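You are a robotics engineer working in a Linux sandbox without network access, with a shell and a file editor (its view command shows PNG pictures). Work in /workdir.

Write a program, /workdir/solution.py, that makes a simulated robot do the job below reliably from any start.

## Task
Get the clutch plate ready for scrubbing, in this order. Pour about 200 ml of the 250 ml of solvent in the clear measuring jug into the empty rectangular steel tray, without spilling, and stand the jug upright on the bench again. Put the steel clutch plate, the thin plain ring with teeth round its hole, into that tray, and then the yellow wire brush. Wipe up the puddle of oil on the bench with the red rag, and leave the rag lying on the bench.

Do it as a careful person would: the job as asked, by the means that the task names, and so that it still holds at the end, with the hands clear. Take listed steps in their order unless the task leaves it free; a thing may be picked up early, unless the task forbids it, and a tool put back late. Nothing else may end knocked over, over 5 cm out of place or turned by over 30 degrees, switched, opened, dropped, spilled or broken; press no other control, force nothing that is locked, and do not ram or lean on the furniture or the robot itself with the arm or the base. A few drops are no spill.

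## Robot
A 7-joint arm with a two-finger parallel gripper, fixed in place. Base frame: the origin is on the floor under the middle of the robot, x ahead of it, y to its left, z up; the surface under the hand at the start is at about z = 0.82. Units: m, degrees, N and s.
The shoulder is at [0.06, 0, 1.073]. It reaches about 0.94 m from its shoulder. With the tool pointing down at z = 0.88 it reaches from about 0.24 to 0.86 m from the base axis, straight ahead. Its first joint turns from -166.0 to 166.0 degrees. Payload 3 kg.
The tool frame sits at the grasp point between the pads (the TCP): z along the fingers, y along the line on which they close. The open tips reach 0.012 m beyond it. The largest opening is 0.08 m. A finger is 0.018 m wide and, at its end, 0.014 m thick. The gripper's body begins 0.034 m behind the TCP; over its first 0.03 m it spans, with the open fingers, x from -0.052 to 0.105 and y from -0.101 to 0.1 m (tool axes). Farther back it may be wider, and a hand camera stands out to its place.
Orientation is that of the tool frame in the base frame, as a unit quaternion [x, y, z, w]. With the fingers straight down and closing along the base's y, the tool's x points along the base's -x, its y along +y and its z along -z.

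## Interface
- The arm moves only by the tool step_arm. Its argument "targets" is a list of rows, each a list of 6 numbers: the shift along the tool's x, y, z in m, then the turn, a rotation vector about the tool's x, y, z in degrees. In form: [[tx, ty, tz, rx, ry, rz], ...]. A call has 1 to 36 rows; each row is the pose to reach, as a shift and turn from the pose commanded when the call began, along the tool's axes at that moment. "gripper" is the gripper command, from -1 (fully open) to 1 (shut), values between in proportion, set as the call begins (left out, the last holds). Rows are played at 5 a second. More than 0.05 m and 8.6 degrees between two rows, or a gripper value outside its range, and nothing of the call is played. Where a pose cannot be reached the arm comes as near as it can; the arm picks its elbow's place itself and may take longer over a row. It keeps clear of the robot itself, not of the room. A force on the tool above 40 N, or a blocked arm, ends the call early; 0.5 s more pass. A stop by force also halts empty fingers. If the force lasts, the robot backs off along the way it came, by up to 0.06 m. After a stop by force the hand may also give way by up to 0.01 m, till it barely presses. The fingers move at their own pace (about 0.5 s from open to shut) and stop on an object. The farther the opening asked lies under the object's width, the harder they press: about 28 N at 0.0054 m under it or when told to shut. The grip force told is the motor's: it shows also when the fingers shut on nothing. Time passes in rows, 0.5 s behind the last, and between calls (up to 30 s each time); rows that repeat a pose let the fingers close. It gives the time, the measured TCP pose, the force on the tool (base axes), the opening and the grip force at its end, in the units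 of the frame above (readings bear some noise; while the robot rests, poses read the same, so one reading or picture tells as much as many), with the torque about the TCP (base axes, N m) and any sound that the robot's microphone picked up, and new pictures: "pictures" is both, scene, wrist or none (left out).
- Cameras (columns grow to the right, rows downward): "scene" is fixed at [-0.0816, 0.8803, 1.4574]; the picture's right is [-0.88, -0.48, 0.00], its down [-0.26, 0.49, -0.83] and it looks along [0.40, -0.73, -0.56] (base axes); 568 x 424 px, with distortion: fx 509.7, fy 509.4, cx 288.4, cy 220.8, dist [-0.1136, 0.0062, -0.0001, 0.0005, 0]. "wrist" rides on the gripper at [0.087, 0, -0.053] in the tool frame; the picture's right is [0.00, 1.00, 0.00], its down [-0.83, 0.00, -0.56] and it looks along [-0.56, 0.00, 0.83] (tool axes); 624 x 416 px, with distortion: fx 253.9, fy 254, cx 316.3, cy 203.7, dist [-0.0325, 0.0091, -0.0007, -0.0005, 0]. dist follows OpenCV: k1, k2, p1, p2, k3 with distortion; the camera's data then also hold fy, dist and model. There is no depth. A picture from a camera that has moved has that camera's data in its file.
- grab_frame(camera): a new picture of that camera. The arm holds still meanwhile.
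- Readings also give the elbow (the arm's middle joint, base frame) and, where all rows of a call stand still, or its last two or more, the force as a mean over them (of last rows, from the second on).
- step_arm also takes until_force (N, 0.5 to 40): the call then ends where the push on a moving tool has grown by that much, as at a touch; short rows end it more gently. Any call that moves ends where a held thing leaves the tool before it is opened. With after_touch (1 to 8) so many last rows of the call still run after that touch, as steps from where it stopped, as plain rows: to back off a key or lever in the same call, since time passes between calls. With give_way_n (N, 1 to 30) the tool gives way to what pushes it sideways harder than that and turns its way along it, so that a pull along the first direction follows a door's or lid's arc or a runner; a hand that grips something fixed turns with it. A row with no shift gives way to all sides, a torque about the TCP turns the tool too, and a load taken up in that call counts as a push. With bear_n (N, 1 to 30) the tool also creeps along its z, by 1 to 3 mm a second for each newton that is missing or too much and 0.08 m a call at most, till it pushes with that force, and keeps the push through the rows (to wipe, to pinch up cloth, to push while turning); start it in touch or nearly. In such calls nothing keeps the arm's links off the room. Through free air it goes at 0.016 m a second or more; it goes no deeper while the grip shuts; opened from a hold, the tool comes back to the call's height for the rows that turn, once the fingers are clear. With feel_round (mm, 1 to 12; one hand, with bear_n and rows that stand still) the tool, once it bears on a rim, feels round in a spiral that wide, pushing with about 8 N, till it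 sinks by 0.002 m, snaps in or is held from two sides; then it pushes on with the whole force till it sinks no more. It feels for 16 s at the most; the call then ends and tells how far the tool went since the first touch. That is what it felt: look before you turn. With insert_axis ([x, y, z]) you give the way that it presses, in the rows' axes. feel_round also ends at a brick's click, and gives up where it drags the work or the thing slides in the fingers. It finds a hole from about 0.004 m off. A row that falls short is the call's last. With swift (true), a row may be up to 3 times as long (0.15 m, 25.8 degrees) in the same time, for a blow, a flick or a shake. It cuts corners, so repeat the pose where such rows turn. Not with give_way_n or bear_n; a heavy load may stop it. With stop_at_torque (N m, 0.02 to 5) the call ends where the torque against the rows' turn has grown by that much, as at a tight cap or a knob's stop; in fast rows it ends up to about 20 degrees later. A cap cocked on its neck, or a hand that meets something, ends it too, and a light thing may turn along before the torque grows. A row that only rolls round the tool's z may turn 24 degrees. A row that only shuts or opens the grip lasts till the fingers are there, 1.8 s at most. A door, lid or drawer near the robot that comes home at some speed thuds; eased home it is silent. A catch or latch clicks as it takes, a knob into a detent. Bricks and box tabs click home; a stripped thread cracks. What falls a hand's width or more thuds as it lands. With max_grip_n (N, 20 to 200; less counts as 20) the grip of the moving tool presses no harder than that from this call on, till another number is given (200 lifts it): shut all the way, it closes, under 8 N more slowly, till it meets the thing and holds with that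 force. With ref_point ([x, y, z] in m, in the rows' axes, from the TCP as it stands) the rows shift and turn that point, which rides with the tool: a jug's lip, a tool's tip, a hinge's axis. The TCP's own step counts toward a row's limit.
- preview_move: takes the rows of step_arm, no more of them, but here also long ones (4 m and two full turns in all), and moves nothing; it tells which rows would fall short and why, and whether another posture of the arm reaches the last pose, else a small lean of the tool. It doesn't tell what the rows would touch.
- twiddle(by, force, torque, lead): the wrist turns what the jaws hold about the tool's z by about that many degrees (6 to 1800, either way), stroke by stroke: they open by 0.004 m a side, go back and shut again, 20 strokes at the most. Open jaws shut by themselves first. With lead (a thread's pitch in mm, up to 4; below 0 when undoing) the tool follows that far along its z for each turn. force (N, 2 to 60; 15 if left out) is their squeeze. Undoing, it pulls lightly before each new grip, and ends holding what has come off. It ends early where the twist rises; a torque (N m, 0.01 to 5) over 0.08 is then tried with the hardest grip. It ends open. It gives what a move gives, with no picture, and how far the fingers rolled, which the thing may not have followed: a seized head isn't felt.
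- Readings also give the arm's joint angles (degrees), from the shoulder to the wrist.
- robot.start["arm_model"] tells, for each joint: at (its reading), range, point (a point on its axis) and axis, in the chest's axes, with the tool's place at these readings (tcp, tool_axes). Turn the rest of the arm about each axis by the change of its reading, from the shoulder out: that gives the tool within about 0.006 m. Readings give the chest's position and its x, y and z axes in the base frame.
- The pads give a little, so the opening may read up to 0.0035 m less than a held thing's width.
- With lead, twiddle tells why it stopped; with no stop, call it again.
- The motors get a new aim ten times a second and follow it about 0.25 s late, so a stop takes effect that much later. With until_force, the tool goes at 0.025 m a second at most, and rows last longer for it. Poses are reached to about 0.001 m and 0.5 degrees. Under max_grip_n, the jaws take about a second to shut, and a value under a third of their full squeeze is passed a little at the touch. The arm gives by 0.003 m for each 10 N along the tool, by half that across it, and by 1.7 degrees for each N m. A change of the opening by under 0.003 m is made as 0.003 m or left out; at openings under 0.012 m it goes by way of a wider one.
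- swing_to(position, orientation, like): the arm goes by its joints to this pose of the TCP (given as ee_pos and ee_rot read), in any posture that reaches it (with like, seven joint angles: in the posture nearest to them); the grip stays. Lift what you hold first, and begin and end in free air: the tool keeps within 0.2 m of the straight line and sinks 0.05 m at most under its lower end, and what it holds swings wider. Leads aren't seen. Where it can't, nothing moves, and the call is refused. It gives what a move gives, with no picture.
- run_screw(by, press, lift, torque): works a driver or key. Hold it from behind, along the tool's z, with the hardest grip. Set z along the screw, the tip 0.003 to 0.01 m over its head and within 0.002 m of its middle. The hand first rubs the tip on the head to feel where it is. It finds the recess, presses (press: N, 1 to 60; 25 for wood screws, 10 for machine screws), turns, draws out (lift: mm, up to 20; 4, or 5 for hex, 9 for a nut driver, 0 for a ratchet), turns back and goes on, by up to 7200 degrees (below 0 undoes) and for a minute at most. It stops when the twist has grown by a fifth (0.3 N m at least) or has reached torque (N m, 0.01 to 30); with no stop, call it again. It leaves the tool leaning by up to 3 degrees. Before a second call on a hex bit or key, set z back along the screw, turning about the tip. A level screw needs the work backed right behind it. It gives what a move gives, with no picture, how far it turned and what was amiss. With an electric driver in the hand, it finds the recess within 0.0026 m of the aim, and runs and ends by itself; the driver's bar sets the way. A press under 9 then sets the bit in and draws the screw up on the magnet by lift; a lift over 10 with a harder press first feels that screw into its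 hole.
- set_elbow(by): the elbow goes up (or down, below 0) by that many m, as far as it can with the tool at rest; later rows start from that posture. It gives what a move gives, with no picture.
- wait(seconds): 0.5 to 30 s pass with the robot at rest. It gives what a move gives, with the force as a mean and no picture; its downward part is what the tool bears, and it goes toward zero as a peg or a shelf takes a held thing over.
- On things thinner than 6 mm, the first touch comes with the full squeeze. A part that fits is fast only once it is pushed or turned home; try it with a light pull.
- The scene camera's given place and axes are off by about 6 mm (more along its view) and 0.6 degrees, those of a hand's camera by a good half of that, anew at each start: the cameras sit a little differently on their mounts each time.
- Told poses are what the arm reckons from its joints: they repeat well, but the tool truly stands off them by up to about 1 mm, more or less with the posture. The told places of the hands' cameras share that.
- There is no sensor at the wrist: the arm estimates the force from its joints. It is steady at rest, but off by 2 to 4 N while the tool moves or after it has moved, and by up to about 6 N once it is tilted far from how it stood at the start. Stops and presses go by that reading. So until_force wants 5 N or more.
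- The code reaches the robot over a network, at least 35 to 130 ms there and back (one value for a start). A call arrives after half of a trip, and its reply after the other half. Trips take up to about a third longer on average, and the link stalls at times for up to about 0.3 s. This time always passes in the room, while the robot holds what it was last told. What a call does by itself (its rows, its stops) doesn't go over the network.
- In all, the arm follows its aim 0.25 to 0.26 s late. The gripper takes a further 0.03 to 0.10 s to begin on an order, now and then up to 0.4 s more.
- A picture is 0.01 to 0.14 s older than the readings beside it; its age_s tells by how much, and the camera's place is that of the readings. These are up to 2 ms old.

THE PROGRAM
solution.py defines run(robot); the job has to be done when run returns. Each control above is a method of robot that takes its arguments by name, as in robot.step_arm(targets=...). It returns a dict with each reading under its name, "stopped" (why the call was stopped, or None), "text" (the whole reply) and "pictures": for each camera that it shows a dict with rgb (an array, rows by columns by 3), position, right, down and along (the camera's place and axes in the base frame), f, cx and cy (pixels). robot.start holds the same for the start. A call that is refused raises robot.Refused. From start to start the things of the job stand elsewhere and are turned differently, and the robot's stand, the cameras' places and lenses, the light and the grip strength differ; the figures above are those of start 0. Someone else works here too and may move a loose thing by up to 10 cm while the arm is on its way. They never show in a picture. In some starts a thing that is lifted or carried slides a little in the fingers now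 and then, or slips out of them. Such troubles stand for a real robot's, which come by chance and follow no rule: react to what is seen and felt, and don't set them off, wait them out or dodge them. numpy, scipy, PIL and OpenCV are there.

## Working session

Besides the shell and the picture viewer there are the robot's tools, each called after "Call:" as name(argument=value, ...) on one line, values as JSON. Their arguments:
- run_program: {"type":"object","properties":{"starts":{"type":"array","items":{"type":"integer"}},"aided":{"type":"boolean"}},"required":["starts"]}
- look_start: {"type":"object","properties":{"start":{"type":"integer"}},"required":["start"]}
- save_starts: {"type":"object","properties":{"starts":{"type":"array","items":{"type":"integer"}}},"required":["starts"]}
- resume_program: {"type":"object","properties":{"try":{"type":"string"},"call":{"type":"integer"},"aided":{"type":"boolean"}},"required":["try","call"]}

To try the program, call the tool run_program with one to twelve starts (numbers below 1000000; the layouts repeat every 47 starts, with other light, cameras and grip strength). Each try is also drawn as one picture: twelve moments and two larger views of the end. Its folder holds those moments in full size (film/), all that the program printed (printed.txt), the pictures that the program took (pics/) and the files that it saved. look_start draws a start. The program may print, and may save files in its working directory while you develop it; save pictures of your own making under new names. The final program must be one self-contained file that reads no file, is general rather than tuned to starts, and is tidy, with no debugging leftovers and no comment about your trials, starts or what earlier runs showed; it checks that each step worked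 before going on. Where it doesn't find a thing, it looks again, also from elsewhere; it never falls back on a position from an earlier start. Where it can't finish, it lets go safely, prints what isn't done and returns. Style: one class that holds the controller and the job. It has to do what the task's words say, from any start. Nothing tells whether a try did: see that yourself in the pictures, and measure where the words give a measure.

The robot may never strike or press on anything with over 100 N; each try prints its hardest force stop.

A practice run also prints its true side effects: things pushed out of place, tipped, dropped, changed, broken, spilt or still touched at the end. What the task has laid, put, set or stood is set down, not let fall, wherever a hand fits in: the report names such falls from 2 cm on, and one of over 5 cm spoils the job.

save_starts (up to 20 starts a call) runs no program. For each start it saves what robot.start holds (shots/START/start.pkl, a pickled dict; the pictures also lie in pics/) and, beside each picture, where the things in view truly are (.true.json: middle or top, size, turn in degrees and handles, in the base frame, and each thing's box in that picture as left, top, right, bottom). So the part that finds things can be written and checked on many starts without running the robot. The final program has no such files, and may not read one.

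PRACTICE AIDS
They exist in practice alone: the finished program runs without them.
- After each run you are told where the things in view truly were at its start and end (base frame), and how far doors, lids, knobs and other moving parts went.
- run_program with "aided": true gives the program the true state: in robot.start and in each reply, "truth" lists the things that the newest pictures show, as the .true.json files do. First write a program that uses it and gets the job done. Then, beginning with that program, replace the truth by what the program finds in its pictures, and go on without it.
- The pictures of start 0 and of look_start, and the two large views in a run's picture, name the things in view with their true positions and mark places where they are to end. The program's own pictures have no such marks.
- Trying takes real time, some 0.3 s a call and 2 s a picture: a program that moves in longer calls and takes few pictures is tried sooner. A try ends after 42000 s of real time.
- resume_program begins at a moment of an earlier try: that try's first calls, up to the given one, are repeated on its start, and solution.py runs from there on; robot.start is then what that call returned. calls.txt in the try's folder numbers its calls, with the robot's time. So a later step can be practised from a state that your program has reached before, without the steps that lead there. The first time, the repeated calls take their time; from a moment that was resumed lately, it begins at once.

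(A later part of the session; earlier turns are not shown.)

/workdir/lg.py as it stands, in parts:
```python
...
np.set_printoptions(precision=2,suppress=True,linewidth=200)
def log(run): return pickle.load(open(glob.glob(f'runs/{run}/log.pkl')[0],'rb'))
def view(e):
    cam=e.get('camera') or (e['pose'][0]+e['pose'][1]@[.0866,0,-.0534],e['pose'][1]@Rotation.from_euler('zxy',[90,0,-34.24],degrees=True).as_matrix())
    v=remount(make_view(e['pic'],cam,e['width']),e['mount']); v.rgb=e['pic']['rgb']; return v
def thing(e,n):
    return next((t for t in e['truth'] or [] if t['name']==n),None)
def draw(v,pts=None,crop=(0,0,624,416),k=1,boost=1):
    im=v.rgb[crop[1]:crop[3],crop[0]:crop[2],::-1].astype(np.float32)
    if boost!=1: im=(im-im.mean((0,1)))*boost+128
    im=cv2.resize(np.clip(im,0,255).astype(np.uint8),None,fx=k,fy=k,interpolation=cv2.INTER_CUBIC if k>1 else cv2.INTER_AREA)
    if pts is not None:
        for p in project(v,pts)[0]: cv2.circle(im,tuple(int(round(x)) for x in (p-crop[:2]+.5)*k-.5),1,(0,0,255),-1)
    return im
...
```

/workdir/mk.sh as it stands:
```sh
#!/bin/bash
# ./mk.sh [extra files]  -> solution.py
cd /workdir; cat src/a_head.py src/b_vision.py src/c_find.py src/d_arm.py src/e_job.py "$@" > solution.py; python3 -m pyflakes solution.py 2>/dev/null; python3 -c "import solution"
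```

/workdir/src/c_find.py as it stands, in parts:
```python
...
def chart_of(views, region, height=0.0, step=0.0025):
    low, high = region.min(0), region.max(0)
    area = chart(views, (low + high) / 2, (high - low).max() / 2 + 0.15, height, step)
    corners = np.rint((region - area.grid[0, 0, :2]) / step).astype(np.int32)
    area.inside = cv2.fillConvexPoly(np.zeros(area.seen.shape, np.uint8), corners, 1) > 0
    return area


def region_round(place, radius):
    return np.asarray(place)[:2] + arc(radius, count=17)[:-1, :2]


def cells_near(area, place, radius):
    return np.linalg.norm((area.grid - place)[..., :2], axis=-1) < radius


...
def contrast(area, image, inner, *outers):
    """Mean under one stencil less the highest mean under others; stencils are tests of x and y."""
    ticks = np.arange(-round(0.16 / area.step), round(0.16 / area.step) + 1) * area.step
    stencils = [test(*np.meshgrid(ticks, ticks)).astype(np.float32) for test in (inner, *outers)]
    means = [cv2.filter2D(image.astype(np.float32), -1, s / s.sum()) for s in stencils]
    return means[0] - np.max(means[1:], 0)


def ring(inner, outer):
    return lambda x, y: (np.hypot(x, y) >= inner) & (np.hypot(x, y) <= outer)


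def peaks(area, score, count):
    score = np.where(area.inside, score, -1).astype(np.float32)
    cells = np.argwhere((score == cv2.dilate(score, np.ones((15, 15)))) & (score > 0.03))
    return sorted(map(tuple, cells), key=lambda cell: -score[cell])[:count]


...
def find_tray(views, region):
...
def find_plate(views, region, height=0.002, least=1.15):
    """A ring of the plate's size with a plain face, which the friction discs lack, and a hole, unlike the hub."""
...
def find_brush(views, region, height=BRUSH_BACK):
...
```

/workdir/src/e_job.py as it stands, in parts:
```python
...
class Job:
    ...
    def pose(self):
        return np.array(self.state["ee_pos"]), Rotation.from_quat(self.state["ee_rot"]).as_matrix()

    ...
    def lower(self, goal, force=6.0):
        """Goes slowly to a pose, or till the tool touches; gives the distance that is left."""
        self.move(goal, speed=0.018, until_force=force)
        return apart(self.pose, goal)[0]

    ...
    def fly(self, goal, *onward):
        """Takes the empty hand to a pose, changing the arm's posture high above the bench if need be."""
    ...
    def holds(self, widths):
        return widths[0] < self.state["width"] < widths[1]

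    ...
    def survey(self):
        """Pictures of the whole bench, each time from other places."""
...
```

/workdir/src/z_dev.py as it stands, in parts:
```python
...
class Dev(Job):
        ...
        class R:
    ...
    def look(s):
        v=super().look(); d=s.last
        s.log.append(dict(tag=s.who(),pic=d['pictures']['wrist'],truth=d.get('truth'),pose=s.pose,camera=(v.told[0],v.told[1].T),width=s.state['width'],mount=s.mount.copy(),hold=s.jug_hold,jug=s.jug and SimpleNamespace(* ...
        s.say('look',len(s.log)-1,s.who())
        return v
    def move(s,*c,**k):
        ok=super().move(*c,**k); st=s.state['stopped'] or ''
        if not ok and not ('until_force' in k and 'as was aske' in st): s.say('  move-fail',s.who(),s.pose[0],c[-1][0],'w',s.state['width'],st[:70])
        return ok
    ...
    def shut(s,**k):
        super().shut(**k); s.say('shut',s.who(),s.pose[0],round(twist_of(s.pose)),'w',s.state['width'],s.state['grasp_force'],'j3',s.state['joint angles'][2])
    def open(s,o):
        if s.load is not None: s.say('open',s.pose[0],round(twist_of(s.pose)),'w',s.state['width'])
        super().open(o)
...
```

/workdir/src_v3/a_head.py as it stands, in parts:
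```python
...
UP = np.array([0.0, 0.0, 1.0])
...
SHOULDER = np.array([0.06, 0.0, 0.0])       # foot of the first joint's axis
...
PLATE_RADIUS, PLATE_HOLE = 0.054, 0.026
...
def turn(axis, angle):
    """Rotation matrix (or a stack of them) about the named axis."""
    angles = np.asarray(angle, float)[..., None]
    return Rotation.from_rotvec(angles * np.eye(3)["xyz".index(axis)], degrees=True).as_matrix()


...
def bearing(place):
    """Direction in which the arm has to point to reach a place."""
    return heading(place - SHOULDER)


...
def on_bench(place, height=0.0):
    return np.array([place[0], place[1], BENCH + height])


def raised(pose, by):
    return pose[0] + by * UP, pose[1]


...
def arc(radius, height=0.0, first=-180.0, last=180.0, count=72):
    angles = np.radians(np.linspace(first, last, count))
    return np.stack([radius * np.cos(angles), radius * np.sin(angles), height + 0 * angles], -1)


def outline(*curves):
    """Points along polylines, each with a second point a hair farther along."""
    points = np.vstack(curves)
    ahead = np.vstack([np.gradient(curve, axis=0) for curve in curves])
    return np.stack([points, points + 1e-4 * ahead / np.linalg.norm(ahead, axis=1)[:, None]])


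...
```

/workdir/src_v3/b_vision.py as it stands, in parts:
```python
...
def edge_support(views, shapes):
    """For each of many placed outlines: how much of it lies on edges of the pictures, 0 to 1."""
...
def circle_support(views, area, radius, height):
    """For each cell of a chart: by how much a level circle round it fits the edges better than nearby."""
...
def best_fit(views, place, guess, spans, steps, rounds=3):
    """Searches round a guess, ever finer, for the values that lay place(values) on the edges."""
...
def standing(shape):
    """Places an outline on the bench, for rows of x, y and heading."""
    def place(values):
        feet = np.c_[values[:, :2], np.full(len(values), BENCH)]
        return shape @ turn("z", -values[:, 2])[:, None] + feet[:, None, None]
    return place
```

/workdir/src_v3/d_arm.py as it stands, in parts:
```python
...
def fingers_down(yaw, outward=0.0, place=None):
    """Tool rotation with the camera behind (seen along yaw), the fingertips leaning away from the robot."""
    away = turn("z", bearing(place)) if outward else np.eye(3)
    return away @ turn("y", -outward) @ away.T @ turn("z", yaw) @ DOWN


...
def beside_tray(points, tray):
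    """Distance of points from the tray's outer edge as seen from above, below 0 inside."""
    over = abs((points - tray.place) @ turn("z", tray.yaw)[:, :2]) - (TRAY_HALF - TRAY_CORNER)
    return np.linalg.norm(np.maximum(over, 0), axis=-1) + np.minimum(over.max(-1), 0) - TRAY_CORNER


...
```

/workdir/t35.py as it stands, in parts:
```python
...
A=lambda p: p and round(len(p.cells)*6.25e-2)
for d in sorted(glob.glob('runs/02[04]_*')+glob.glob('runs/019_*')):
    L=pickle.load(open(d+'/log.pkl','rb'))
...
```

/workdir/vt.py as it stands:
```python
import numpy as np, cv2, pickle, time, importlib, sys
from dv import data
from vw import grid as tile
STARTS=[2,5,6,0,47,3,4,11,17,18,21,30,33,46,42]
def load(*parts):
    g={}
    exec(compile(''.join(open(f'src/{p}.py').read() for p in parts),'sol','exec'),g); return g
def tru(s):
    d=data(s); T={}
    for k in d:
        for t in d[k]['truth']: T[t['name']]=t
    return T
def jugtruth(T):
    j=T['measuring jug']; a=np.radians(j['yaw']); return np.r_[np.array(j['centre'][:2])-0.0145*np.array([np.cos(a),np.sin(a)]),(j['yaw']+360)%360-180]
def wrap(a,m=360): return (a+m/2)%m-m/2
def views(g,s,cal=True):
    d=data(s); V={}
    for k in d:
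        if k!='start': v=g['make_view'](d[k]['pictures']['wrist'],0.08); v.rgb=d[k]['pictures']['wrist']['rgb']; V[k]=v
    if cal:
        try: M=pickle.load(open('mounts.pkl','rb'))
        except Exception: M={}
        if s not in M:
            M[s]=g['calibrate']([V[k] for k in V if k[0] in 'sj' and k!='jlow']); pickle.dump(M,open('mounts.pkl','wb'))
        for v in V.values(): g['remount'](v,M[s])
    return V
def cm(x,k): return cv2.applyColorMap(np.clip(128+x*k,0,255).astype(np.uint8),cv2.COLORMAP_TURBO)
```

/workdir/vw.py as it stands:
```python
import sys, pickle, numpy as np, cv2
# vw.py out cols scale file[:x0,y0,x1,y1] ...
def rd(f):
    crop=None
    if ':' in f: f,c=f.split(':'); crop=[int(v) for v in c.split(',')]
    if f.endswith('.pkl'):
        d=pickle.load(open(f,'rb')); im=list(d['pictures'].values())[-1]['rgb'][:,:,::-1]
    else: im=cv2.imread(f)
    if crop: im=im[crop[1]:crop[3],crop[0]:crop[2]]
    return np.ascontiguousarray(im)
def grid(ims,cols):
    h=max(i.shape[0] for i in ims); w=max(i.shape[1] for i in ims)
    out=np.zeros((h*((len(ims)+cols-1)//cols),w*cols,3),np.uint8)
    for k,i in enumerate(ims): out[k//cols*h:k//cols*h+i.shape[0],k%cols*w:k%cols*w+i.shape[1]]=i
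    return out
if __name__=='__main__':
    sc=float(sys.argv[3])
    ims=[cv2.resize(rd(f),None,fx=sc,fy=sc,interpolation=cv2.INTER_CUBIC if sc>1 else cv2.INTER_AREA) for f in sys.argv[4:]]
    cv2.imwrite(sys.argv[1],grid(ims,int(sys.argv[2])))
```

Call:
run_program(starts=[1,2,3,5,11,18,22,26], aided=true)

```text
start 1: the program ran to its end; ended at 96 s after 67 calls; force stops 0; side effects: none; picture: runs/026_start1/film.png
truly, at the start (base frame, m): measuring jug middle [0.349, 0.374, 0.892], turned -47.0 degrees; wash tray middle [0.658, 0.29, 0.847], turned 135.0 degrees; workbench top top [0.663, 0.338, 0.82], turned -45.0 degrees; steel clutch plate middle [0.625, -0.095, 0.821], turned -40.0 degrees; yellow wire brush middle [0.287, 0.293, 0.826], turned 142.0 degrees; red rag middle [0.877, 0.142, 0.823], its own corners [[0.904, -0.021, 0.821], [1.033, 0.157, 0.821], [0.849, 0.302, 0.821], [0.712, 0.122, 0.821]], 99% lying open
truly, at the end (base frame, m): measuring jug middle [0.349, 0.374, 0.892], turned -47.0 degrees; wash tray middle [0.658, 0.29, 0.847], turned 135.0 degrees; workbench top top [0.663, 0.338, 0.82], turned -45.0 degrees; steel clutch plate middle [0.654, 0.29, 0.825], turned 34.0 degrees; yellow wire brush middle [0.287, 0.293, 0.826], turned 142.0 degrees; red rag middle [0.877, 0.142, 0.823], its own corners [[0.904, -0.021, 0.821], [1.033, 0.157, 0.821], [0.849, 0.302, 0.821], [0.712, 0.122, 0.821]], 99% lying open; friction disc middle [0.45, 0.508, 0.828], turned 71.0 degrees; friction disc middle [0.449, 0.51, 0.825], turned 58.0 degrees; friction disc middle [0.448, 0.511, 0.822], turned 45.0 degrees
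('oil', 'rim')
FAILED the brush is out of reach

start 2: the program ran to its end; ended at 308 s after 219 calls; force stops 0; side effects: none; picture: runs/026_start2/film.png
truly, at the start (base frame, m): measuring jug middle [0.477, 0.247, 0.892], turned 156.0 degrees; wash tray middle [0.67, -0.16, 0.847], turned 90.0 degrees; workbench top top [0.708, -0.13, 0.82], turned -90.0 degrees; steel clutch plate middle [0.419, -0.517, 0.821], turned 98.0 degrees; yellow wire brush middle [0.451, -0.081, 0.826], turned 114.0 degrees; red rag middle [0.72, -0.42, 0.823], its own corners [[0.624, -0.554, 0.821], [0.841, -0.52, 0.821], [0.814, -0.286, 0.821], [0.59, -0.317, 0.821]], 99% lying open
truly, at the end (base frame, m): measuring jug middle [0.477, 0.247, 0.892], turned 156.0 degrees; wash tray middle [0.67, -0.16, 0.847], turned 90.0 degrees; workbench top top [0.708, -0.13, 0.82], turned -90.0 degrees; steel clutch plate middle [0.667, -0.156, 0.825], turned 164.0 degrees; yellow wire brush middle [0.653, -0.159, 0.832], turned -89.0 degrees; red rag middle [0.665, -0.434, 0.828], its own corners [[0.533, -0.46, 0.821], [0.754, -0.501, 0.821], [0.722, -0.335, 0.821], [0.581, -0.397, 0.821]], 45% lying open; clutch hub middle [0.818, -0.13, 0.837], turned 0.0 degrees; oil dish middle [0.878, -0.27, 0.838], turned 0.0 degrees; friction disc middle [0.678, 0.141, 0.828], turned 26.0 degrees; friction disc middle [0.678, 0.143, 0.825], turned 13.0 degrees; friction disc middle [0.678, 0.145, 0.822], turned 0.0 degrees
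('rag', 'oil')
ok

start 3: the program ran to its end; ended at 292 s after 205 calls; force stops 0; side effects: none; picture: runs/026_start3/film.png
truly, at the start (base frame, m): measuring jug middle [0.159, 0.374, 0.892], turned -4.0 degrees; wash tray middle [0.587, 0.29, 0.847], turned 135.0 degrees; workbench top top [0.593, 0.338, 0.82], turned -45.0 degrees; steel clutch plate middle [0.737, -0.115, 0.821], turned 2.0 degrees; yellow wire brush middle [0.376, 0.141, 0.826], turned 59.0 degrees; red rag middle [0.806, 0.142, 0.823], its own corners [[0.833, -0.022, 0.821], [0.963, 0.157, 0.821], [0.778, 0.302, 0.821], [0.642, 0.122, 0.821]], 99% lying open
truly, at the end (base frame, m): measuring jug middle [0.159, 0.374, 0.892], turned -4.0 degrees; wash tray middle [0.589, 0.288, 0.847], turned 135.0 degrees; workbench top top [0.593, 0.338, 0.82], turned -45.0 degrees; steel clutch plate middle [0.586, 0.288, 0.825], turned 63.0 degrees; yellow wire brush middle [0.592, 0.284, 0.831], turned 135.0 degrees; red rag middle [0.75, 0.09, 0.828], its own corners [[0.752, -0.028, 0.829], [0.859, 0.167, 0.821], [0.645, 0.163, 0.821], [0.65, 0.055, 0.821]], 58% lying open; clutch hub middle [0.67, 0.416, 0.837], turned 45.0 degrees; oil dish middle [0.812, 0.359, 0.838], turned 45.0 degrees
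('rim', 'rag')
ok

start 5: the program ran to its end; ended at 323 s after 215 calls; force stops 0; side effects: none; picture: runs/026_start5/film.png
truly, at the start (base frame, m): measuring jug middle [0.365, 0.367, 0.892], turned -8.0 degrees; wash tray middle [0.799, 0.29, 0.847], turned 135.0 degrees; workbench top top [0.805, 0.338, 0.82], turned -45.0 degrees; steel clutch plate middle [0.837, 0.018, 0.821], turned -61.0 degrees; yellow wire brush middle [0.572, 0.112, 0.826], turned -175.0 degrees; red rag middle [1.018, 0.142, 0.823], its own corners [[1.045, -0.022, 0.821], [1.175, 0.157, 0.821], [0.99, 0.302, 0.821], [0.854, 0.122, 0.821]], 99% lying open
truly, at the end (base frame, m): measuring jug middle [0.365, 0.367, 0.892], turned -8.0 degrees; wash tray middle [0.799, 0.29, 0.847], turned 135.0 degrees; workbench top top [0.805, 0.338, 0.82], turned -45.0 degrees; steel clutch plate middle [0.796, 0.285, 0.825], turned -96.0 degrees; yellow wire brush middle [0.792, 0.29, 0.831], turned -44.0 degrees; red rag middle [0.863, -0.038, 0.827], its own corners [[0.716, -0.083, 0.828], [0.93, -0.06, 0.821], [0.998, -0.072, 0.827], [0.86, 0.014, 0.821]], 39% lying open; clutch hub middle [0.883, 0.416, 0.837], turned 45.0 degrees; oil dish middle [1.024, 0.359, 0.838], turned 45.0 degrees; friction disc middle [0.592, 0.508, 0.828], turned 71.0 degrees; friction disc middle [0.591, 0.51, 0.825], turned 58.0 degrees; friction disc middle [0.589, 0.511, 0.822], turned 45.0 degrees
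truly, parts that move: right workbench drawer slides from 0 (shut) to 545 (open) mm: 0 at the start, 0 to 0 on the way, 0 at the end
('rim', 'rag')
ok

start 11: the program ran to its end; ended at 334 s after 242 calls; force stops 1, the hardest at 45 N; side effects: none; picture: runs/026_start11/film.png
truly, at the start (base frame, m): measuring jug middle [0.352, 0.117, 0.892], turned 101.0 degrees; wash tray middle [0.62, -0.26, 0.847], turned 90.0 degrees; workbench top top [0.658, -0.23, 0.82], turned -90.0 degrees; steel clutch plate middle [0.375, -0.659, 0.821], turned 175.0 degrees; yellow wire brush middle [0.382, -0.132, 0.826], turned -75.0 degrees; red rag middle [0.67, -0.52, 0.823], its own corners [[0.574, -0.654, 0.821], [0.791, -0.62, 0.821], [0.764, -0.386, 0.821], [0.54, -0.417, 0.821]], 99% lying open
truly, at the end (base frame, m): measuring jug middle [0.352, 0.117, 0.892], turned 101.0 degrees; wash tray middle [0.623, -0.26, 0.847], turned 91.0 degrees; workbench top top [0.658, -0.23, 0.82], turned -90.0 degrees; steel clutch plate middle [0.62, -0.262, 0.825], turned -156.0 degrees; yellow wire brush middle [0.619, -0.255, 0.831], turned -90.0 degrees; red rag middle [0.598, -0.526, 0.828], its own corners [[0.509, -0.605, 0.821], [0.731, -0.556, 0.821], [0.561, -0.403, 0.821], [0.503, -0.495, 0.821]], 58% lying open; clutch hub middle [0.768, -0.23, 0.837], turned 0.0 degrees; oil dish middle [0.828, -0.37, 0.838], turned 0.0 degrees
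('oil', 'rim')
ok

start 18: the program ran to its end; ended at 312 s after 229 calls; force stops 0; side effects: none; picture: runs/026_start18/film.png
truly, at the start (base frame, m): measuring jug middle [0.308, 0.47, 0.892], turned 135.0 degrees; wash tray middle [0.587, 0.36, 0.847], turned 135.0 degrees; workbench top top [0.593, 0.409, 0.82], turned -45.0 degrees; steel clutch plate middle [0.397, 0.117, 0.821], turned -40.0 degrees; yellow wire brush middle [0.271, 0.302, 0.826], turned -69.0 degrees; red rag middle [0.806, 0.212, 0.823], its own corners [[0.833, 0.049, 0.821], [0.963, 0.227, 0.821], [0.778, 0.373, 0.821], [0.642, 0.193, 0.821]], 99% lying open; friction disc middle [0.38, 0.579, 0.828], turned 71.0 degrees; friction disc middle [0.378, 0.58, 0.825], turned 58.0 degrees; friction disc middle [0.377, 0.582, 0.822], turned 45.0 degrees; clutch basket middle [0.483, 0.702, 0.84], turned 45.0 degrees
truly, at the end (base frame, m): measuring jug middle [0.308, 0.47, 0.892], turned 135.0 degrees; wash tray middle [0.588, 0.364, 0.847], turned 133.0 degrees; workbench top top [0.593, 0.409, 0.82], turned -45.0 degrees; steel clutch plate middle [0.589, 0.363, 0.825], turned 10.0 degrees; yellow wire brush middle [0.593, 0.361, 0.836], turned -45.0 degrees; red rag middle [0.741, 0.188, 0.83], its own corners [[0.767, 0.074, 0.821], [0.776, 0.271, 0.822], [0.633, 0.253, 0.821], [0.644, 0.125, 0.821]], 52% lying open; clutch hub middle [0.67, 0.486, 0.837], turned 45.0 degrees; oil dish middle [0.812, 0.43, 0.838], turned 45.0 degrees; friction disc middle [0.38, 0.579, 0.828], turned 71.0 degrees; friction disc middle [0.378, 0.58, 0.825], turned 58.0 degrees; friction disc middle [0.377, 0.582, 0.822], turned 45.0 degrees
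('rim', 'rag')
ok

start 22: the program ran to its end; ended at 211 s after 173 calls; force stops 0; side effects: none; picture: runs/026_start22/film.png
truly, at the start (base frame, m): measuring jug middle [0.17, 0.501, 0.892], turned 104.0 degrees; wash tray middle [0.622, 0.325, 0.847], turned 135.0 degrees; workbench top top [0.628, 0.373, 0.82], turned -45.0 degrees; steel clutch plate middle [0.641, 0.018, 0.821], turned 41.0 degrees; yellow wire brush middle [0.333, 0.238, 0.826], turned 105.0 degrees; red rag middle [0.842, 0.177, 0.823], its own corners [[0.868, 0.014, 0.821], [0.998, 0.192, 0.821], [0.813, 0.338, 0.821], [0.677, 0.157, 0.821]], 99% lying open
truly, at the end (base frame, m): measuring jug middle [0.17, 0.501, 0.892], turned 104.0 degrees; wash tray middle [0.622, 0.325, 0.847], turned 135.0 degrees; workbench top top [0.628, 0.373, 0.82], turned -45.0 degrees; steel clutch plate middle [0.54, 0.13, 0.821], turned 35.0 degrees; yellow wire brush middle [0.333, 0.238, 0.826], turned 105.0 degrees; red rag middle [0.842, 0.177, 0.823], its own corners [[0.868, 0.014, 0.821], [0.998, 0.192, 0.821], [0.813, 0.338, 0.821], [0.677, 0.157, 0.821]], 99% lying open; clutch hub middle [0.706, 0.451, 0.837], turned 45.0 degrees; red cap middle [1.003, 0.38, 1.01], turned -45.0 degrees; oil dish middle [0.847, 0.394, 0.838], turned 45.0 degrees; clutch spring middle [0.825, 0.523, 0.835], turned 45.0 degrees; clutch spring middle [0.777, 0.571, 0.835], turned 45.0 degrees; clutch spring middle [0.806, 0.553, 0.835], turned 45.0 degrees; clutch spring middle [0.854, 0.505, 0.835], turned 45.0 degrees; clutch bolt middle [0.703, 0.624, 0.828], turned 53.0 degrees; clutch bolt middle [0.681, 0.646, 0.828], turned 33.0 degrees; bolt dish middle [0.706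, 0.649, 0.834], turned 45.0 degrees
('oil', 'rim')
FAILED the plate is out of reach

start 26: the program ran to its end; ended at 198 s after 151 calls; force stops 0; side effects: wire brush was dropped, not set down; yellow wire brush was let fall 6 cm into its place; picture: runs/026_start26/film.png
truly, at the start (base frame, m): measuring jug middle [0.226, 0.317, 0.892], turned 130.0 degrees; wash tray middle [0.587, 0.219, 0.847], turned 135.0 degrees; workbench top top [0.593, 0.267, 0.82], turned -45.0 degrees; steel clutch plate middle [0.667, -0.21, 0.821], turned -74.0 degrees; yellow wire brush middle [0.385, 0.104, 0.826], turned -142.0 degrees; red rag middle [0.806, 0.071, 0.823], its own corners [[0.833, -0.092, 0.821], [0.963, 0.086, 0.821], [0.778, 0.231, 0.821], [0.642, 0.051, 0.821]], 99% lying open; friction disc middle [0.38, 0.438, 0.828], turned 71.0 degrees; friction disc middle [0.378, 0.439, 0.825], turned 58.0 degrees; friction disc middle [0.377, 0.44, 0.822], turned 45.0 degrees; clutch hub middle [0.67, 0.345, 0.837], turned 45.0 degrees; clutch basket middle [0.483, 0.561, 0.84], turned 45.0 degrees
truly, at the end (base frame, m): measuring jug middle [0.226, 0.317, 0.892], turned 130.0 degrees; wash tray middle [0.59, 0.223, 0.847], turned 137.0 degrees; workbench top top [0.593, 0.267, 0.82], turned -45.0 degrees; steel clutch plate middle [0.592, 0.222, 0.825], turned -105.0 degrees; yellow wire brush middle [0.532, 0.161, 0.827], turned -44.0 degrees; red rag middle [0.806, 0.071, 0.823], its own corners [[0.833, -0.092, 0.821], [0.963, 0.086, 0.821], [0.778, 0.231, 0.821], [0.642, 0.051, 0.821]], 99% lying open; clutch hub middle [0.67, 0.345, 0.837], turned 45.0 degrees; friction disc middle [0.38, 0.438, 0.828], turned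 71.0 degrees; friction disc middle [0.378, 0.439, 0.825], turned 58.0 degrees; friction disc middle [0.377, 0.44, 0.822], turned 45.0 degrees; oil dish middle [0.812, 0.288, 0.838], turned 45.0 degrees; clutch spring middle [0.789, 0.417, 0.835], turned 45.0 degrees; clutch spring middle [0.741, 0.465, 0.835], turned 45.0 degrees; clutch spring middle [0.771, 0.447, 0.835], turned 45.0 degrees; clutch spring middle [0.819, 0.399, 0.835], turned 45.0 degrees
('oil', 'rim')
FAILED the brush is out of reach
```

```bash
cd /workdir && cat > ev.sh <<'E'
#!/bin/bash
# ev.sh run from-pattern lines
sed -n "/$2/,\$p" runs/$1/events.txt | sed 's#put_[a-z]*_in_tray/put_in_tray/##; s#/look$##; s#pour_solvent/pour_solvent/##' | grep -v 'look [0-9]* .*\(survey\|inspect\|pick_up\)$' | awk '{k=$0; sub(/^ *[0-9]+ /,"",k); if (k!=p && !(k ~ /^ *\[\(/ && k==q)) print; if (k ~ /^ *\[\(/) q=k; p=k}' | cut -c1-175 | head -${3:-30}
E
chmod +x ev.sh; for s in 1 22 26 11; do echo == $s; ./ev.sh 026_start$s FORCED 34; done
```

```text
== 1
   52 FORCED oil
   61     [('steel c', [0.626, -0.095, 0.821], 0), ('yellow ', [0.287, 0.293, 0.826], 5)]
   71 shut pick_up [0.624, -0.133, 0.832] 13 w 0.029 29.2 j3 -0.9
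   82 open [0.691, 0.28, 0.843] 52 w 0.029
   90     [('steel c', [0.654, 0.29, 0.825], 0), ('yellow ', [0.287, 0.293, 0.826], 5)]
== 22
   56 FORCED oil
   65     [('steel c', [0.572, 0.179, 0.821], 0), ('yellow ', [0.333, 0.238, 0.826], 5)]
   82 shut slide_into_the_open/slide [0.55, 0.14, 0.904] 0 w 0.0 18.1 j3 -1.0
   96     [('steel c', [0.54, 0.13, 0.821], 0), ('yellow ', [0.333, 0.238, 0.826], 5)]
== 26
   54 FORCED oil
   62     [('steel c', [0.541, 0.078, 0.821], 0), ('yellow ', [0.385, 0.104, 0.826], 5)]
   79 shut slide_into_the_open/slide [0.519, 0.039, 0.904] 30 w 0.0 18.0 j3 -7.9
   93     [('steel c', [0.509, 0.014, 0.821], 0), ('yellow ', [0.385, 0.104, 0.826], 5)]
  107 shut pick_up [0.547, 0.005, 0.832] 74 w 0.03 23.3 j3 -2.3
  115 open [0.625, 0.203, 0.844] 42 w 0.03
  122     [('steel c', [0.592, 0.222, 0.825], 0), ('yellow ', [0.385, 0.104, 0.826], 5)]
  136 shut pick_up [0.383, 0.103, 0.834] 20 w 0.014 22.3 j3 -7.2
  143 open [0.516, 0.144, 0.897] 119 w 0.014
  145 FORCED rim
  156     [('steel c', [0.592, 0.222, 0.825], 0), ('yellow ', [0.532, 0.161, 0.827], 90)]
== 11
   78 FORCED oil
   86     [('steel c', [0.483, -0.328, 0.821], 0), ('yellow ', [0.382, -0.132, 0.826], 5)]
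  103 shut slide_into_the_open/slide [0.441, -0.341, 0.904] 30 w 0.0 24.0 j3 -2.8
  117     [('steel c', [0.429, -0.358, 0.821], 0), ('yellow ', [0.382, -0.132, 0.826], 5)]
  131 shut pick_up [0.427, -0.398, 0.832] 47 w 0.029 30.5 j3 -7.4
  138 open [0.631, -0.3, 0.843] 43 w 0.029
  146     [('steel c', [0.62, -0.262, 0.825], 0), ('yellow ', [0.382, -0.132, 0.826], 5)]
  165 shut pick_up [0.381, -0.137, 0.834] 129 w 0.014 31.2 j3 -5.6
  169 open [0.513, -0.26, 0.897] 121 w 0.014
  170 FORCED rim
  183     [('steel c', [0.62, -0.262, 0.825], 0), ('yellow ', [0.516, -0.251, 0.826], 5)]
  201 shut slide_into_the_open/slide [0.52, -0.27, 0.907] 30 w 0.0 24.1 j3 10.1
  218     [('steel c', [0.62, -0.262, 0.825], 0), ('yellow ', [0.43, -0.333, 0.826], 5)]
  233 shut pick_up [0.428, -0.339, 0.834] 139 w 0.014 30.8 j3 -2.7
  240 open [0.619, -0.261, 0.844] 116 w 0.014
  251     [('steel c', [0.62, -0.262, 0.825], 0), ('yellow ', [0.619, -0.255, 0.831], 6)]
  292 shut wipe_oil/pinch_rag [0.658, -0.526, 0.833] 0 w 0.003 31.2 j3 -16.1
  326 open [0.6, -0.55, 0.834] 0 w 0.003
```

```bash
cd /workdir && grep -n "move-fail" runs/026_start*/events.txt | sed 's#put_[a-z]*_in_tray/put_in_tray/##' | cut -c1-220; grep -n -i "force" runs/026_start11/calls.txt | head; cat runs/026_start11/printed.txt; grep -n "look" runs/026_start22/events.txt | sed -n 8,30p | cut -c1-100; python3 - <<'E'
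from lg import *
L=log('026_start22')
for i in range(7,len(L)):
    if 'inspect' in L[i]['tag']:
        f=find_plate([view(L[i])],region_round([.54,.13],.17),least=-9); print(i,f and (f.place,round(f.score,2)))
cv2.imwrite('tmp/a.png',tile([draw(view(L[i]),k=1) for i in (7,8,9,10)],2))
E
```

```text
runs/026_start1/events.txt:16:   51   move-fail lower_into_tray [0.643, -0.127, 0.912] [0.628, 0.12, 0.862] w 0.0 stopped in row 3: the held thing left the tool; the commanded pose is 
runs/026_start11/events.txt:16:   51   move-fail pick_up [0.382, -0.618, 0.853] [0.383, -0.618, 0.862] w 0.0 stopped in row 4: the held thing left the tool; the commanded pose is 
runs/026_start11/events.txt:23:   76   move-fail lower_into_tray [0.518, -0.297, 0.884] [0.515, -0.294, 0.862] w 0.03 stopped in row 19: the force on the tool passed its limit at 45 N (the
runs/026_start18/events.txt:32:  115   move-fail lower_into_tray/lower_into_tray/travel [0.436, 0.259, 0.865] [0.435, 0.26, 0.863] w 0.0 stopped in row 8: the held thing left the tool; the commanded pose is 
runs/026_start2/events.txt:23:   72   move-fail pick_up [0.596, -0.386, 0.846] [0.597, -0.386, 0.864] w 0.0 stopped in row 3: the held thing left the tool; the commanded pose is 
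runs/026_start26/events.txt:16:   53   move-fail lower_into_tray [0.519, 0.116, 0.863] [0.519, 0.116, 0.862] w 0.0 stopped in row 17: the held thing left the tool; the commanded pose is
runs/026_start3/events.txt:16:   52   move-fail lower_into_tray [0.608, 0.092, 0.912] [0.514, 0.162, 0.897] w 0.0 stopped in row 13: the held thing left the tool; the commanded pose is
runs/026_start3/events.txt:24:   76   move-fail lower_into_tray/lower_into_tray/travel [0.572, 0.093, 0.912] [0.512, 0.167, 0.863] w 0.0 stopped in row 9: the held thing left the tool; the commanded pose is 
runs/026_start5/events.txt:38:  154   move-fail lower_into_tray [0.859, 0.108, 0.866] [0.89, 0.105, 0.862] w 0.014 
runs/026_start5/events.txt:41:  159   move-fail put_brush_in_tray/put_in_tray [0.858, 0.107, 0.928] [0.86, 0.108, 0.95] w 0.04 
('oil', 'rim')
ok
18:   65 look 7 put_plate_in_tray/put_in_tray/is_in_tray/inspect/look
20:   70 look 8 put_plate_in_tray/put_in_tray/is_in_tray/inspect/look
22:   76 look 9 put_plate_in_tray/put_in_tray/locate/inspect/look
25:   96 look 10 put_plate_in_tray/put_in_tray/locate/inspect/look
27:  102 look 11 put_plate_in_tray/put_in_tray/locate/inspect/look
29:  109 look 12 put_plate_in_tray/put_in_tray/locate/inspect/look
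31:  116 look 13 put_plate_in_tray/put_in_tray/locate/survey/look
33:  120 look 14 put_plate_in_tray/put_in_tray/locate/survey/look
35:  125 look 15 put_plate_in_tray/put_in_tray/locate/survey/look
37:  129 look 16 put_plate_in_tray/put_in_tray/locate/survey/look
39:  134 look 17 put_plate_in_tray/put_in_tray/locate/survey/look
41:  140 look 18 put_plate_in_tray/put_in_tray/locate/search/survey/look
43:  144 look 19 put_plate_in_tray/put_in_tray/locate/search/survey/look
45:  147 look 20 put_plate_in_tray/put_in_tray/locate/search/survey/look
47:  152 look 21 put_plate_in_tray/put_in_tray/locate/search/survey/look
49:  156 look 22 put_plate_in_tray/put_in_tray/locate/search/survey/look
51:  162 look 23 put_plate_in_tray/put_in_tray/locate/search/survey/look
53:  166 look 24 put_plate_in_tray/put_in_tray/locate/search/survey/look
55:  169 look 25 put_plate_in_tray/put_in_tray/locate/search/survey/look
57:  173 look 26 put_plate_in_tray/put_in_tray/locate/search/survey/look
59:  178 look 27 put_plate_in_tray/put_in_tray/locate/search/survey/look
61:  184 look 28 put_plate_in_tray/put_in_tray/locate/search/survey/look
63:  188 look 29 put_plate_in_tray/put_in_tray/locate/search/survey/look
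7 (array([0.57, 0.18, 0.82]), np.float64(1.44))
8 (array([0.57, 0.18, 0.82]), np.float64(1.47))
9 (array([0.57, 0.18, 0.82]), np.float64(1.2))
10 (array([0.54, 0.13, 0.82]), np.float64(0.74))
11 (array([0.54, 0.13, 0.82]), np.float64(0.81))
12 (array([0.54, 0.13, 0.82]), np.float64(0.86))
33 (array([0.7 , 0.2 , 0.82]), np.float64(0.15))
```

View /workdir/tmp/a.png

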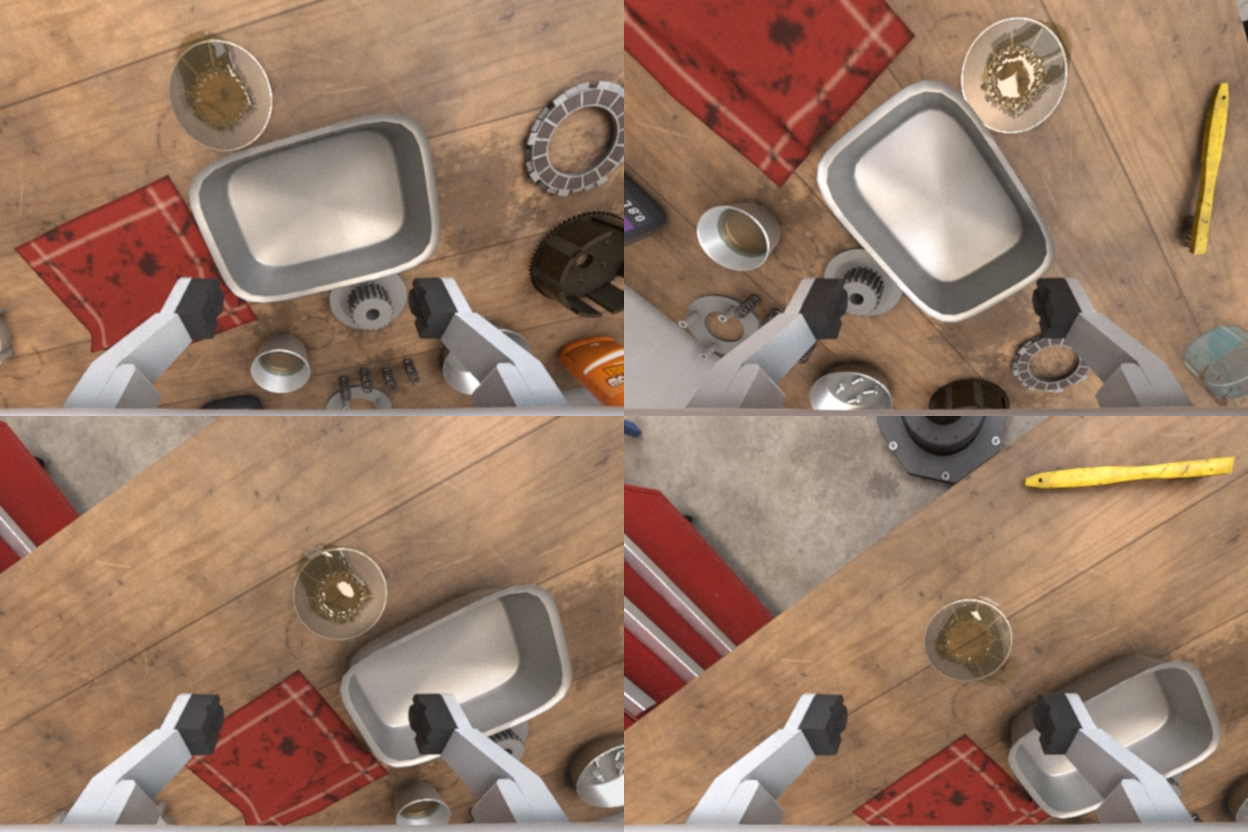

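```bash
cd /workdir && cat > tmp/x6.py <<'E'
class X(Dev):
    # grip security: shallow pinch off the bench vs a deeper pinch with the wall resting on the brush
    def where(s,name):
        s.look(); t=[t for t in s.log[-1]['truth'] if t['name']==name]
        return t[0] if t else None
    def tour(s,home):
        a=s.pose; R=a[1]; d=turn('z',s.tray.yaw)[:,0]; d=d*np.sign(d@(s.far-a[0])); b=(a[0]+d*.15,R)
        return s.move(b,speed=.2) and s.move(raised(b,.035),raised(a,.035),a)
    def pinch(s,R,side):
        s.open(.046); s.move((s.home+.13*UP,R)); t=s.where('steel clutch plate'); p=on_bench(t['centre'])
        g=(p+side*.04*R[:,1]+.012*UP,R); s.move(raised(g,.05),raised(g,.018)); s.lower(raised(g,-.003)); s.shut()
        return s.holds((.024,.033)) and s.move(raised(s.pose,.03),speed=.05)
    def run(s):
        s.survey(); s.tray=find_tray(s.views,s.bench); br=find_brush(s.views,s.bench); p=find_plate(s.views,s.bench).place
        # lay the brush at a fixed handy place
        T=turn('z',s.tray.yaw); out=T[:,1]*np.sign(T[:,1]@(SHOULDER-s.tray.place)); side=T[:,0]*np.sign(T[:,0]@(p-s.tray.place))
        spot=s.tray.place+.26*out+.25*side; s.far=spot-side; s.home=p.copy()
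        yaw=min((br.yaw+k*180 for k in (-1,0,1)),key=lambda y:abs(y-bearing(br.place)-45)); res={'shallow':[],'deep':[]}
        s.fly((br.place+.14*UP,fingers_down(yaw))); t=s.where('yellow wire brush'); c=on_bench(t['centre']); R=fingers_down(yaw)
        sd=max((-1,1),key=lambda k:beside_tray(c-k*.06*R[:,1],s.tray)+0*k); away=-sd*R[:,1]; s.far=c+side
        for n in range(22):
            try:
                if not s.pinch(R,sd): res['shallow'].append('lift'); continue
                if n%2==0:
                    ok=s.move((on_bench(c+side*.12+away*.03,.042),R)) if 0 else s.tour(p); res['shallow'].append('ok' if ok else 'LOST')
                    if ok: s.move(raised(s.pose,-.028),speed=.05)
                    s.home=on_bench(s.pose[0]-sd*.04*R[:,1]); continue
                if not s.move((on_bench(c,.042),R),speed=.2): res['shallow'].append('LOST*'); s.home=on_bench(s.pose[0]); continue
                s.lower((on_bench(c,.02),R),5); s.open(.046); s.move((on_bench(c,.013),R),speed=.03); s.shut(); w=s.state['width']
                s.move(raised(s.pose,.03),speed=.05); t0=s.where('steel clutch plate'); z0=t0['centre'][2]-s.pose[0][2]
                ok=s.move((on_bench(p+sd*.04*R[:,1],.042),R),speed=.2) and s.move(raised(s.pose,.035),s.pose); t1=s.where('steel clutch plate')
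                res['deep'].append('%s(w%.0f %.0f/%d>%.0f/%d)'%('ok' if ok else 'LOST',w*1e3,z0*1e3,t0['tilt'],(t1['centre'][2]-s.pose[0][2])*1e3,t1['tilt']))
                if ok: s.move(raised(s.pose,-.028),speed=.05)
                s.home=on_bench(t1['centre'])
            except Exception as e: print('err',e); break
        for k in res: print(k,*res[k])
Dev=X
E
./mk.sh src/z_dev.py tmp/x6.py
```

```text
(no output)
```

Call:
run_program(starts=[24,3,26], aided=true)

```text
start 24: the program ran to its end; ended at 506 s after 314 calls; force stops 5, the hardest at 56 N; side effects: jug tipped; spilled 247 ml or g; jug is still touched; steel plate was dropped, not set down; something was spilt; steel clutch plate was let fall 5 cm into its place; picture: runs/027_start24/film.png
truly, at the start (base frame, m): measuring jug middle [0.265, 0.372, 0.892], turned -154.0 degrees; wash tray middle [0.622, 0.325, 0.847], turned 135.0 degrees; workbench top top [0.628, 0.373, 0.82], turned -45.0 degrees; steel clutch plate middle [0.651, -0.09, 0.821], turned -48.0 degrees; yellow wire brush middle [0.442, 0.252, 0.826], turned 4.0 degrees; red rag middle [0.841, 0.177, 0.823], its own corners [[0.868, 0.014, 0.821], [0.998, 0.192, 0.821], [0.813, 0.338, 0.821], [0.677, 0.158, 0.821]], 99% lying open
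truly, at the end (base frame, m): measuring jug middle [0.163, -0.107, 0.108], turned 140.0 degrees; wash tray middle [0.622, 0.325, 0.847], turned 135.0 degrees; workbench top top [0.628, 0.373, 0.82], turned -45.0 degrees; steel clutch plate middle [0.479, 0.129, 0.821], turned -41.0 degrees; yellow wire brush middle [0.419, 0.086, 0.826], turned -43.0 degrees; red rag middle [0.841, 0.177, 0.823], its own corners [[0.868, 0.014, 0.821], [0.998, 0.192, 0.821], [0.813, 0.338, 0.821], [0.677, 0.158, 0.821]], 99% lying open; sprocket cover middle [1.063, -0.057, 0.834], turned 133.0 degrees
shallow lift LOST* ok lift ok ok ok LOST LOST ok ok ok
deep ok(w0 -43/0>-41/0) ok(w29 -20/0>-41/0) ok(w0 -42/0>-40/0) ok(w29 -25/0>-41/0) ok(w0 -43/0>-41/0) ok(w0 -42/0>-41/0) ok(w0 -42/0>-39/0) ok(w0 -42/0>-43/0) ok(w0 -43/0>-40/0) ok(w29 -26/0>-41/0)

start 3: the program ran to its end; ended at 238 s after 161 calls; force stops 0; side effects: steel clutch plate was let fall 3 cm into its place; picture: runs/027_start3/film.png
truly, at the start (base frame, m): measuring jug middle [0.159, 0.374, 0.892], turned -4.0 degrees; wash tray middle [0.587, 0.29, 0.847], turned 135.0 degrees; workbench top top [0.593, 0.338, 0.82], turned -45.0 degrees; steel clutch plate middle [0.737, -0.115, 0.821], turned 2.0 degrees; yellow wire brush middle [0.376, 0.141, 0.826], turned 59.0 degrees; red rag middle [0.806, 0.142, 0.823], its own corners [[0.833, -0.022, 0.821], [0.963, 0.157, 0.821], [0.778, 0.302, 0.821], [0.642, 0.122, 0.821]], 99% lying open
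truly, at the end (base frame, m): measuring jug middle [0.182, 0.376, 0.892], turned -31.0 degrees; wash tray middle [0.587, 0.29, 0.847], turned 135.0 degrees; workbench top top [0.593, 0.338, 0.82], turned -45.0 degrees; steel clutch plate middle [0.809, -0.182, 0.821], turned 1.0 degrees; yellow wire brush middle [0.376, 0.141, 0.826], turned 59.0 degrees; red rag middle [0.806, 0.142, 0.823], its own corners [[0.833, -0.022, 0.821], [0.963, 0.157, 0.821], [0.778, 0.302, 0.821], [0.642, 0.122, 0.821]], 99% lying open; sprocket cover middle [1.028, -0.093, 0.834], turned 133.0 degrees
shallow LOST lift lift lift lift lift lift lift lift lift lift lift lift lift lift lift lift lift lift lift LOST lift
deep

start 26: the program ran to its end; ended at 265 s after 173 calls; force stops 0; side effects: steel plate is still touched; wire brush is still touched; picture: runs/027_start26/film.png
truly, at the start (base frame, m): measuring jug middle [0.226, 0.317, 0.892], turned 130.0 degrees; wash tray middle [0.587, 0.219, 0.847], turned 135.0 degrees; workbench top top [0.593, 0.267, 0.82], turned -45.0 degrees; steel clutch plate middle [0.667, -0.21, 0.821], turned -74.0 degrees; yellow wire brush middle [0.385, 0.104, 0.826], turned -142.0 degrees; red rag middle [0.806, 0.071, 0.823], its own corners [[0.833, -0.092, 0.821], [0.963, 0.086, 0.821], [0.778, 0.231, 0.821], [0.642, 0.051, 0.821]], 99% lying open; friction disc middle [0.38, 0.438, 0.828], turned 71.0 degrees; friction disc middle [0.378, 0.439, 0.825], turned 58.0 degrees; friction disc middle [0.377, 0.44, 0.822], turned 45.0 degrees; clutch hub middle [0.67, 0.345, 0.837], turned 45.0 degrees; clutch basket middle [0.483, 0.561, 0.84], turned 45.0 degrees
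truly, at the end (base frame, m): measuring jug middle [0.226, 0.317, 0.892], turned 130.0 degrees; wash tray middle [0.587, 0.219, 0.847], turned 135.0 degrees; workbench top top [0.593, 0.267, 0.82], turned -45.0 degrees; steel clutch plate middle [0.65, -0.191, 0.832], turned -86.0 degrees; yellow wire brush middle [0.626, -0.166, 0.826], turned -155.0 degrees; red rag middle [0.806, 0.071, 0.823], its own corners [[0.833, -0.092, 0.821], [0.963, 0.086, 0.821], [0.778, 0.231, 0.821], [0.642, 0.051, 0.821]], 99% lying open; sprocket cover middle [1.028, -0.164, 0.834], turned 133.0 degrees
shallow ok lift lift lift lift lift lift lift lift lift lift lift lift lift lift lift lift lift lift lift lift
deep ok(w18 -14/32>-13/32)
```

```bash
cd /workdir && ./mk.sh && cat > t36.py <<'E'
from lg import *
import glob
def parts(views, region, height=0.002):
    area = chart_of(views, region, height, 0.002)
    odd = np.clip(np.maximum(area.grey / 0.2, -area.light / 0.4), -0.5, 1.0)
    cs=circle_support(views, area, PLATE_RADIUS, height); co=contrast(area, odd, ring(0.032, 0.05), ring(0, 0.02), ring(0.058, 0.066)); so=np.maximum(contrast(area, area.grey, ring(0, 0.018), ring(0.058, 0.066)), 0)
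    score=2*cs+.2*co-2*so
    circles=lambda *r: standing(outline(*[arc(x, height) for x in r])); out=[]
    for cell in peaks(area, score, 6):
        fit, edge = best_fit(views, circles(PLATE_RADIUS), [*area.grid[cell][:2], 0],[0.004, 0.004, 0], [0.001, 0.001, 1], 2)
        hole, face, outer = (edge_support(views, circles(*radii)(fit[None]))[0] for radii in ((0.024, 0.026, 0.028), (0.04, 0.042),(.062,.064)))
        m=cells_near(area,on_bench(fit),.05)&~cells_near(area,on_bench(fit),.032)
        out.append(dict(p=fit[:2],edge=edge,hole=hole,face=face,outer=outer,cs=cs[cell],co=co[cell],so=so[cell],red=area.red[m].mean(),tot=score[cell]+edge+hole-3*face))
    return out
T=[];F=[]
for d in sorted(glob.glob('runs/02[0456]_*')+glob.glob('runs/019_*')):
    L=pickle.load(open(d+'/log.pkl','rb')); n=0
    for i,e in enumerate(L):
        t=thing(e,'steel clutch plate')
        if 'put_plate' in e['tag'] and 'survey' not in e['tag'] and t and t['tilt']<10 and e['tray'] and beside_tray(np.array(t['centre']),e['tray'])>0 and n<10:
            n+=1
            for c in parts([view(e)],region_round(t['centre'],.2)):
                c['id']=(d[5:],i); dist=np.linalg.norm(c['p']-t['centre'][:2])
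                if dist<.007: T.append(c)
                elif dist>.02: F.append(c)
pickle.dump((T,F),open('tmp/pl2.pkl','wb'))
E
python3 t36.py; cat > t37.py <<'E'
import pickle,numpy as np
T,F=pickle.load(open('tmp/pl2.pkl','rb')); print(len(T),len(F))
P=lambda c: print('  ',c['id'],c['p'].round(2),*['%s %.2f'%(k,c[k]) for k in ('tot','edge','hole','face','outer','cs','co','so','red')])
for c in sorted(T,key=lambda c:c['tot'])[:10]: P(c)
print()
for c in sorted([c for c in F if c['red']<.2],key=lambda c:-c['tot'])[:12]: P(c)
print('red of T',np.percentile([c['red'] for c in T],[0,50,99,100]))
E
python3 t37.py
```

```text
178 896
   ('026_start22', 10) [0.54 0.13] tot 0.74 edge 0.73 hole 0.56 face 0.40 outer 0.16 cs 0.33 co -0.06 so 0.00 red -0.07
   ('026_start22', 11) [0.54 0.13] tot 0.81 edge 0.76 hole 0.46 face 0.36 outer 0.14 cs 0.34 co 0.03 so 0.00 red -0.07
   ('026_start22', 12) [0.54 0.13] tot 0.86 edge 0.75 hole 0.57 face 0.39 outer 0.14 cs 0.36 co -0.00 so 0.00 red -0.07
   ('026_start18', 9) [0.5  0.27] tot 1.06 edge 0.80 hole 0.16 face 0.23 outer 0.21 cs 0.39 co 0.03 so 0.00 red -0.06
   ('026_start26', 10) [0.51 0.02] tot 1.19 edge 0.72 hole 0.46 face 0.24 outer 0.14 cs 0.37 co -0.00 so 0.00 red -0.06
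   ('026_start22', 9) [0.57 0.18] tot 1.21 edge 0.75 hole 0.39 face 0.19 outer 0.23 cs 0.36 co -0.15 so 0.02 red -0.06
   ('025_start5', 7) [0.74 0.17] tot 1.24 edge 0.64 hole 0.40 face 0.14 outer 0.22 cs 0.31 co -0.06 so 0.00 red -0.08
   ('025_start9', 9) [0.53 0.16] tot 1.26 edge 0.82 hole 0.27 face 0.22 outer 0.25 cs 0.40 co 0.17 so 0.00 red -0.07
   ('026_start18', 8) [0.5  0.27] tot 1.28 edge 0.74 hole 0.31 face 0.18 outer 0.24 cs 0.36 co 0.28 so 0.00 red -0.10
   ('025_start5', 9) [0.74 0.17] tot 1.32 edge 0.65 hole 0.48 face 0.15 outer 0.25 cs 0.32 co -0.02 so 0.00 red -0.08

   ('020_start12', 21) [0.69 0.15] tot 1.01 edge 0.39 hole 0.46 face 0.04 outer 0.16 cs 0.15 co 0.03 so 0.00 red 0.17
   ('026_start2', 11) [ 0.58 -0.47] tot 0.85 edge 0.48 hole 0.36 face 0.11 outer 0.30 cs 0.18 co -0.01 so 0.00 red 0.17
   ('026_start3', 11) [0.69 0.15] tot 0.83 edge 0.53 hole 0.00 face 0.00 outer 0.28 cs 0.19 co -0.36 so 0.00 red 0.01
   ('026_start22', 5) [0.73 0.18] tot 0.83 edge 0.42 hole 0.33 face 0.06 outer 0.21 cs 0.14 co -0.11 so 0.00 red 0.09
   ('026_start3', 6) [0.81 0.04] tot 0.77 edge 0.46 hole 0.00 face 0.00 outer 0.23 cs 0.18 co -0.19 so 0.00 red 0.05
   ('020_start12', 21) [0.69 0.11] tot 0.75 edge 0.39 hole 0.31 face 0.08 outer 0.12 cs 0.15 co -0.01 so 0.01 red 0.12
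   ('026_start2', 12) [ 0.64 -0.35] tot 0.74 edge 0.44 hole 0.00 face 0.00 outer 0.16 cs 0.18 co -0.21 so 0.00 red 0.01
   ('019_start25', 23) [ 0.37 -0.06] tot 0.71 edge 0.51 hole 0.26 face 0.14 outer 0.17 cs 0.18 co 0.04 so 0.00 red -0.07
   ('019_start5', 21) [0.92 0.17] tot 0.70 edge 0.51 hole 0.28 face 0.13 outer 0.23 cs 0.17 co -0.20 so 0.00 red 0.15
   ('026_start5', 5) [0.92 0.17] tot 0.69 edge 0.51 hole 0.29 face 0.14 outer 0.23 cs 0.17 co -0.15 so 0.00 red 0.20
   ('025_start5', 5) [0.92 0.17] tot 0.69 edge 0.49 hole 0.31 face 0.13 outer 0.19 cs 0.16 co -0.15 so 0.00 red 0.19
   ('020_start10', 35) [0.92 0.  ] tot 0.68 edge 0.51 hole 0.23 face 0.14 outer 0.24 cs 0.20 co -0.20 so 0.00 red 0.01
red of T [-0.11819518 -0.08287983 -0.04707609 -0.0175583 ]
```

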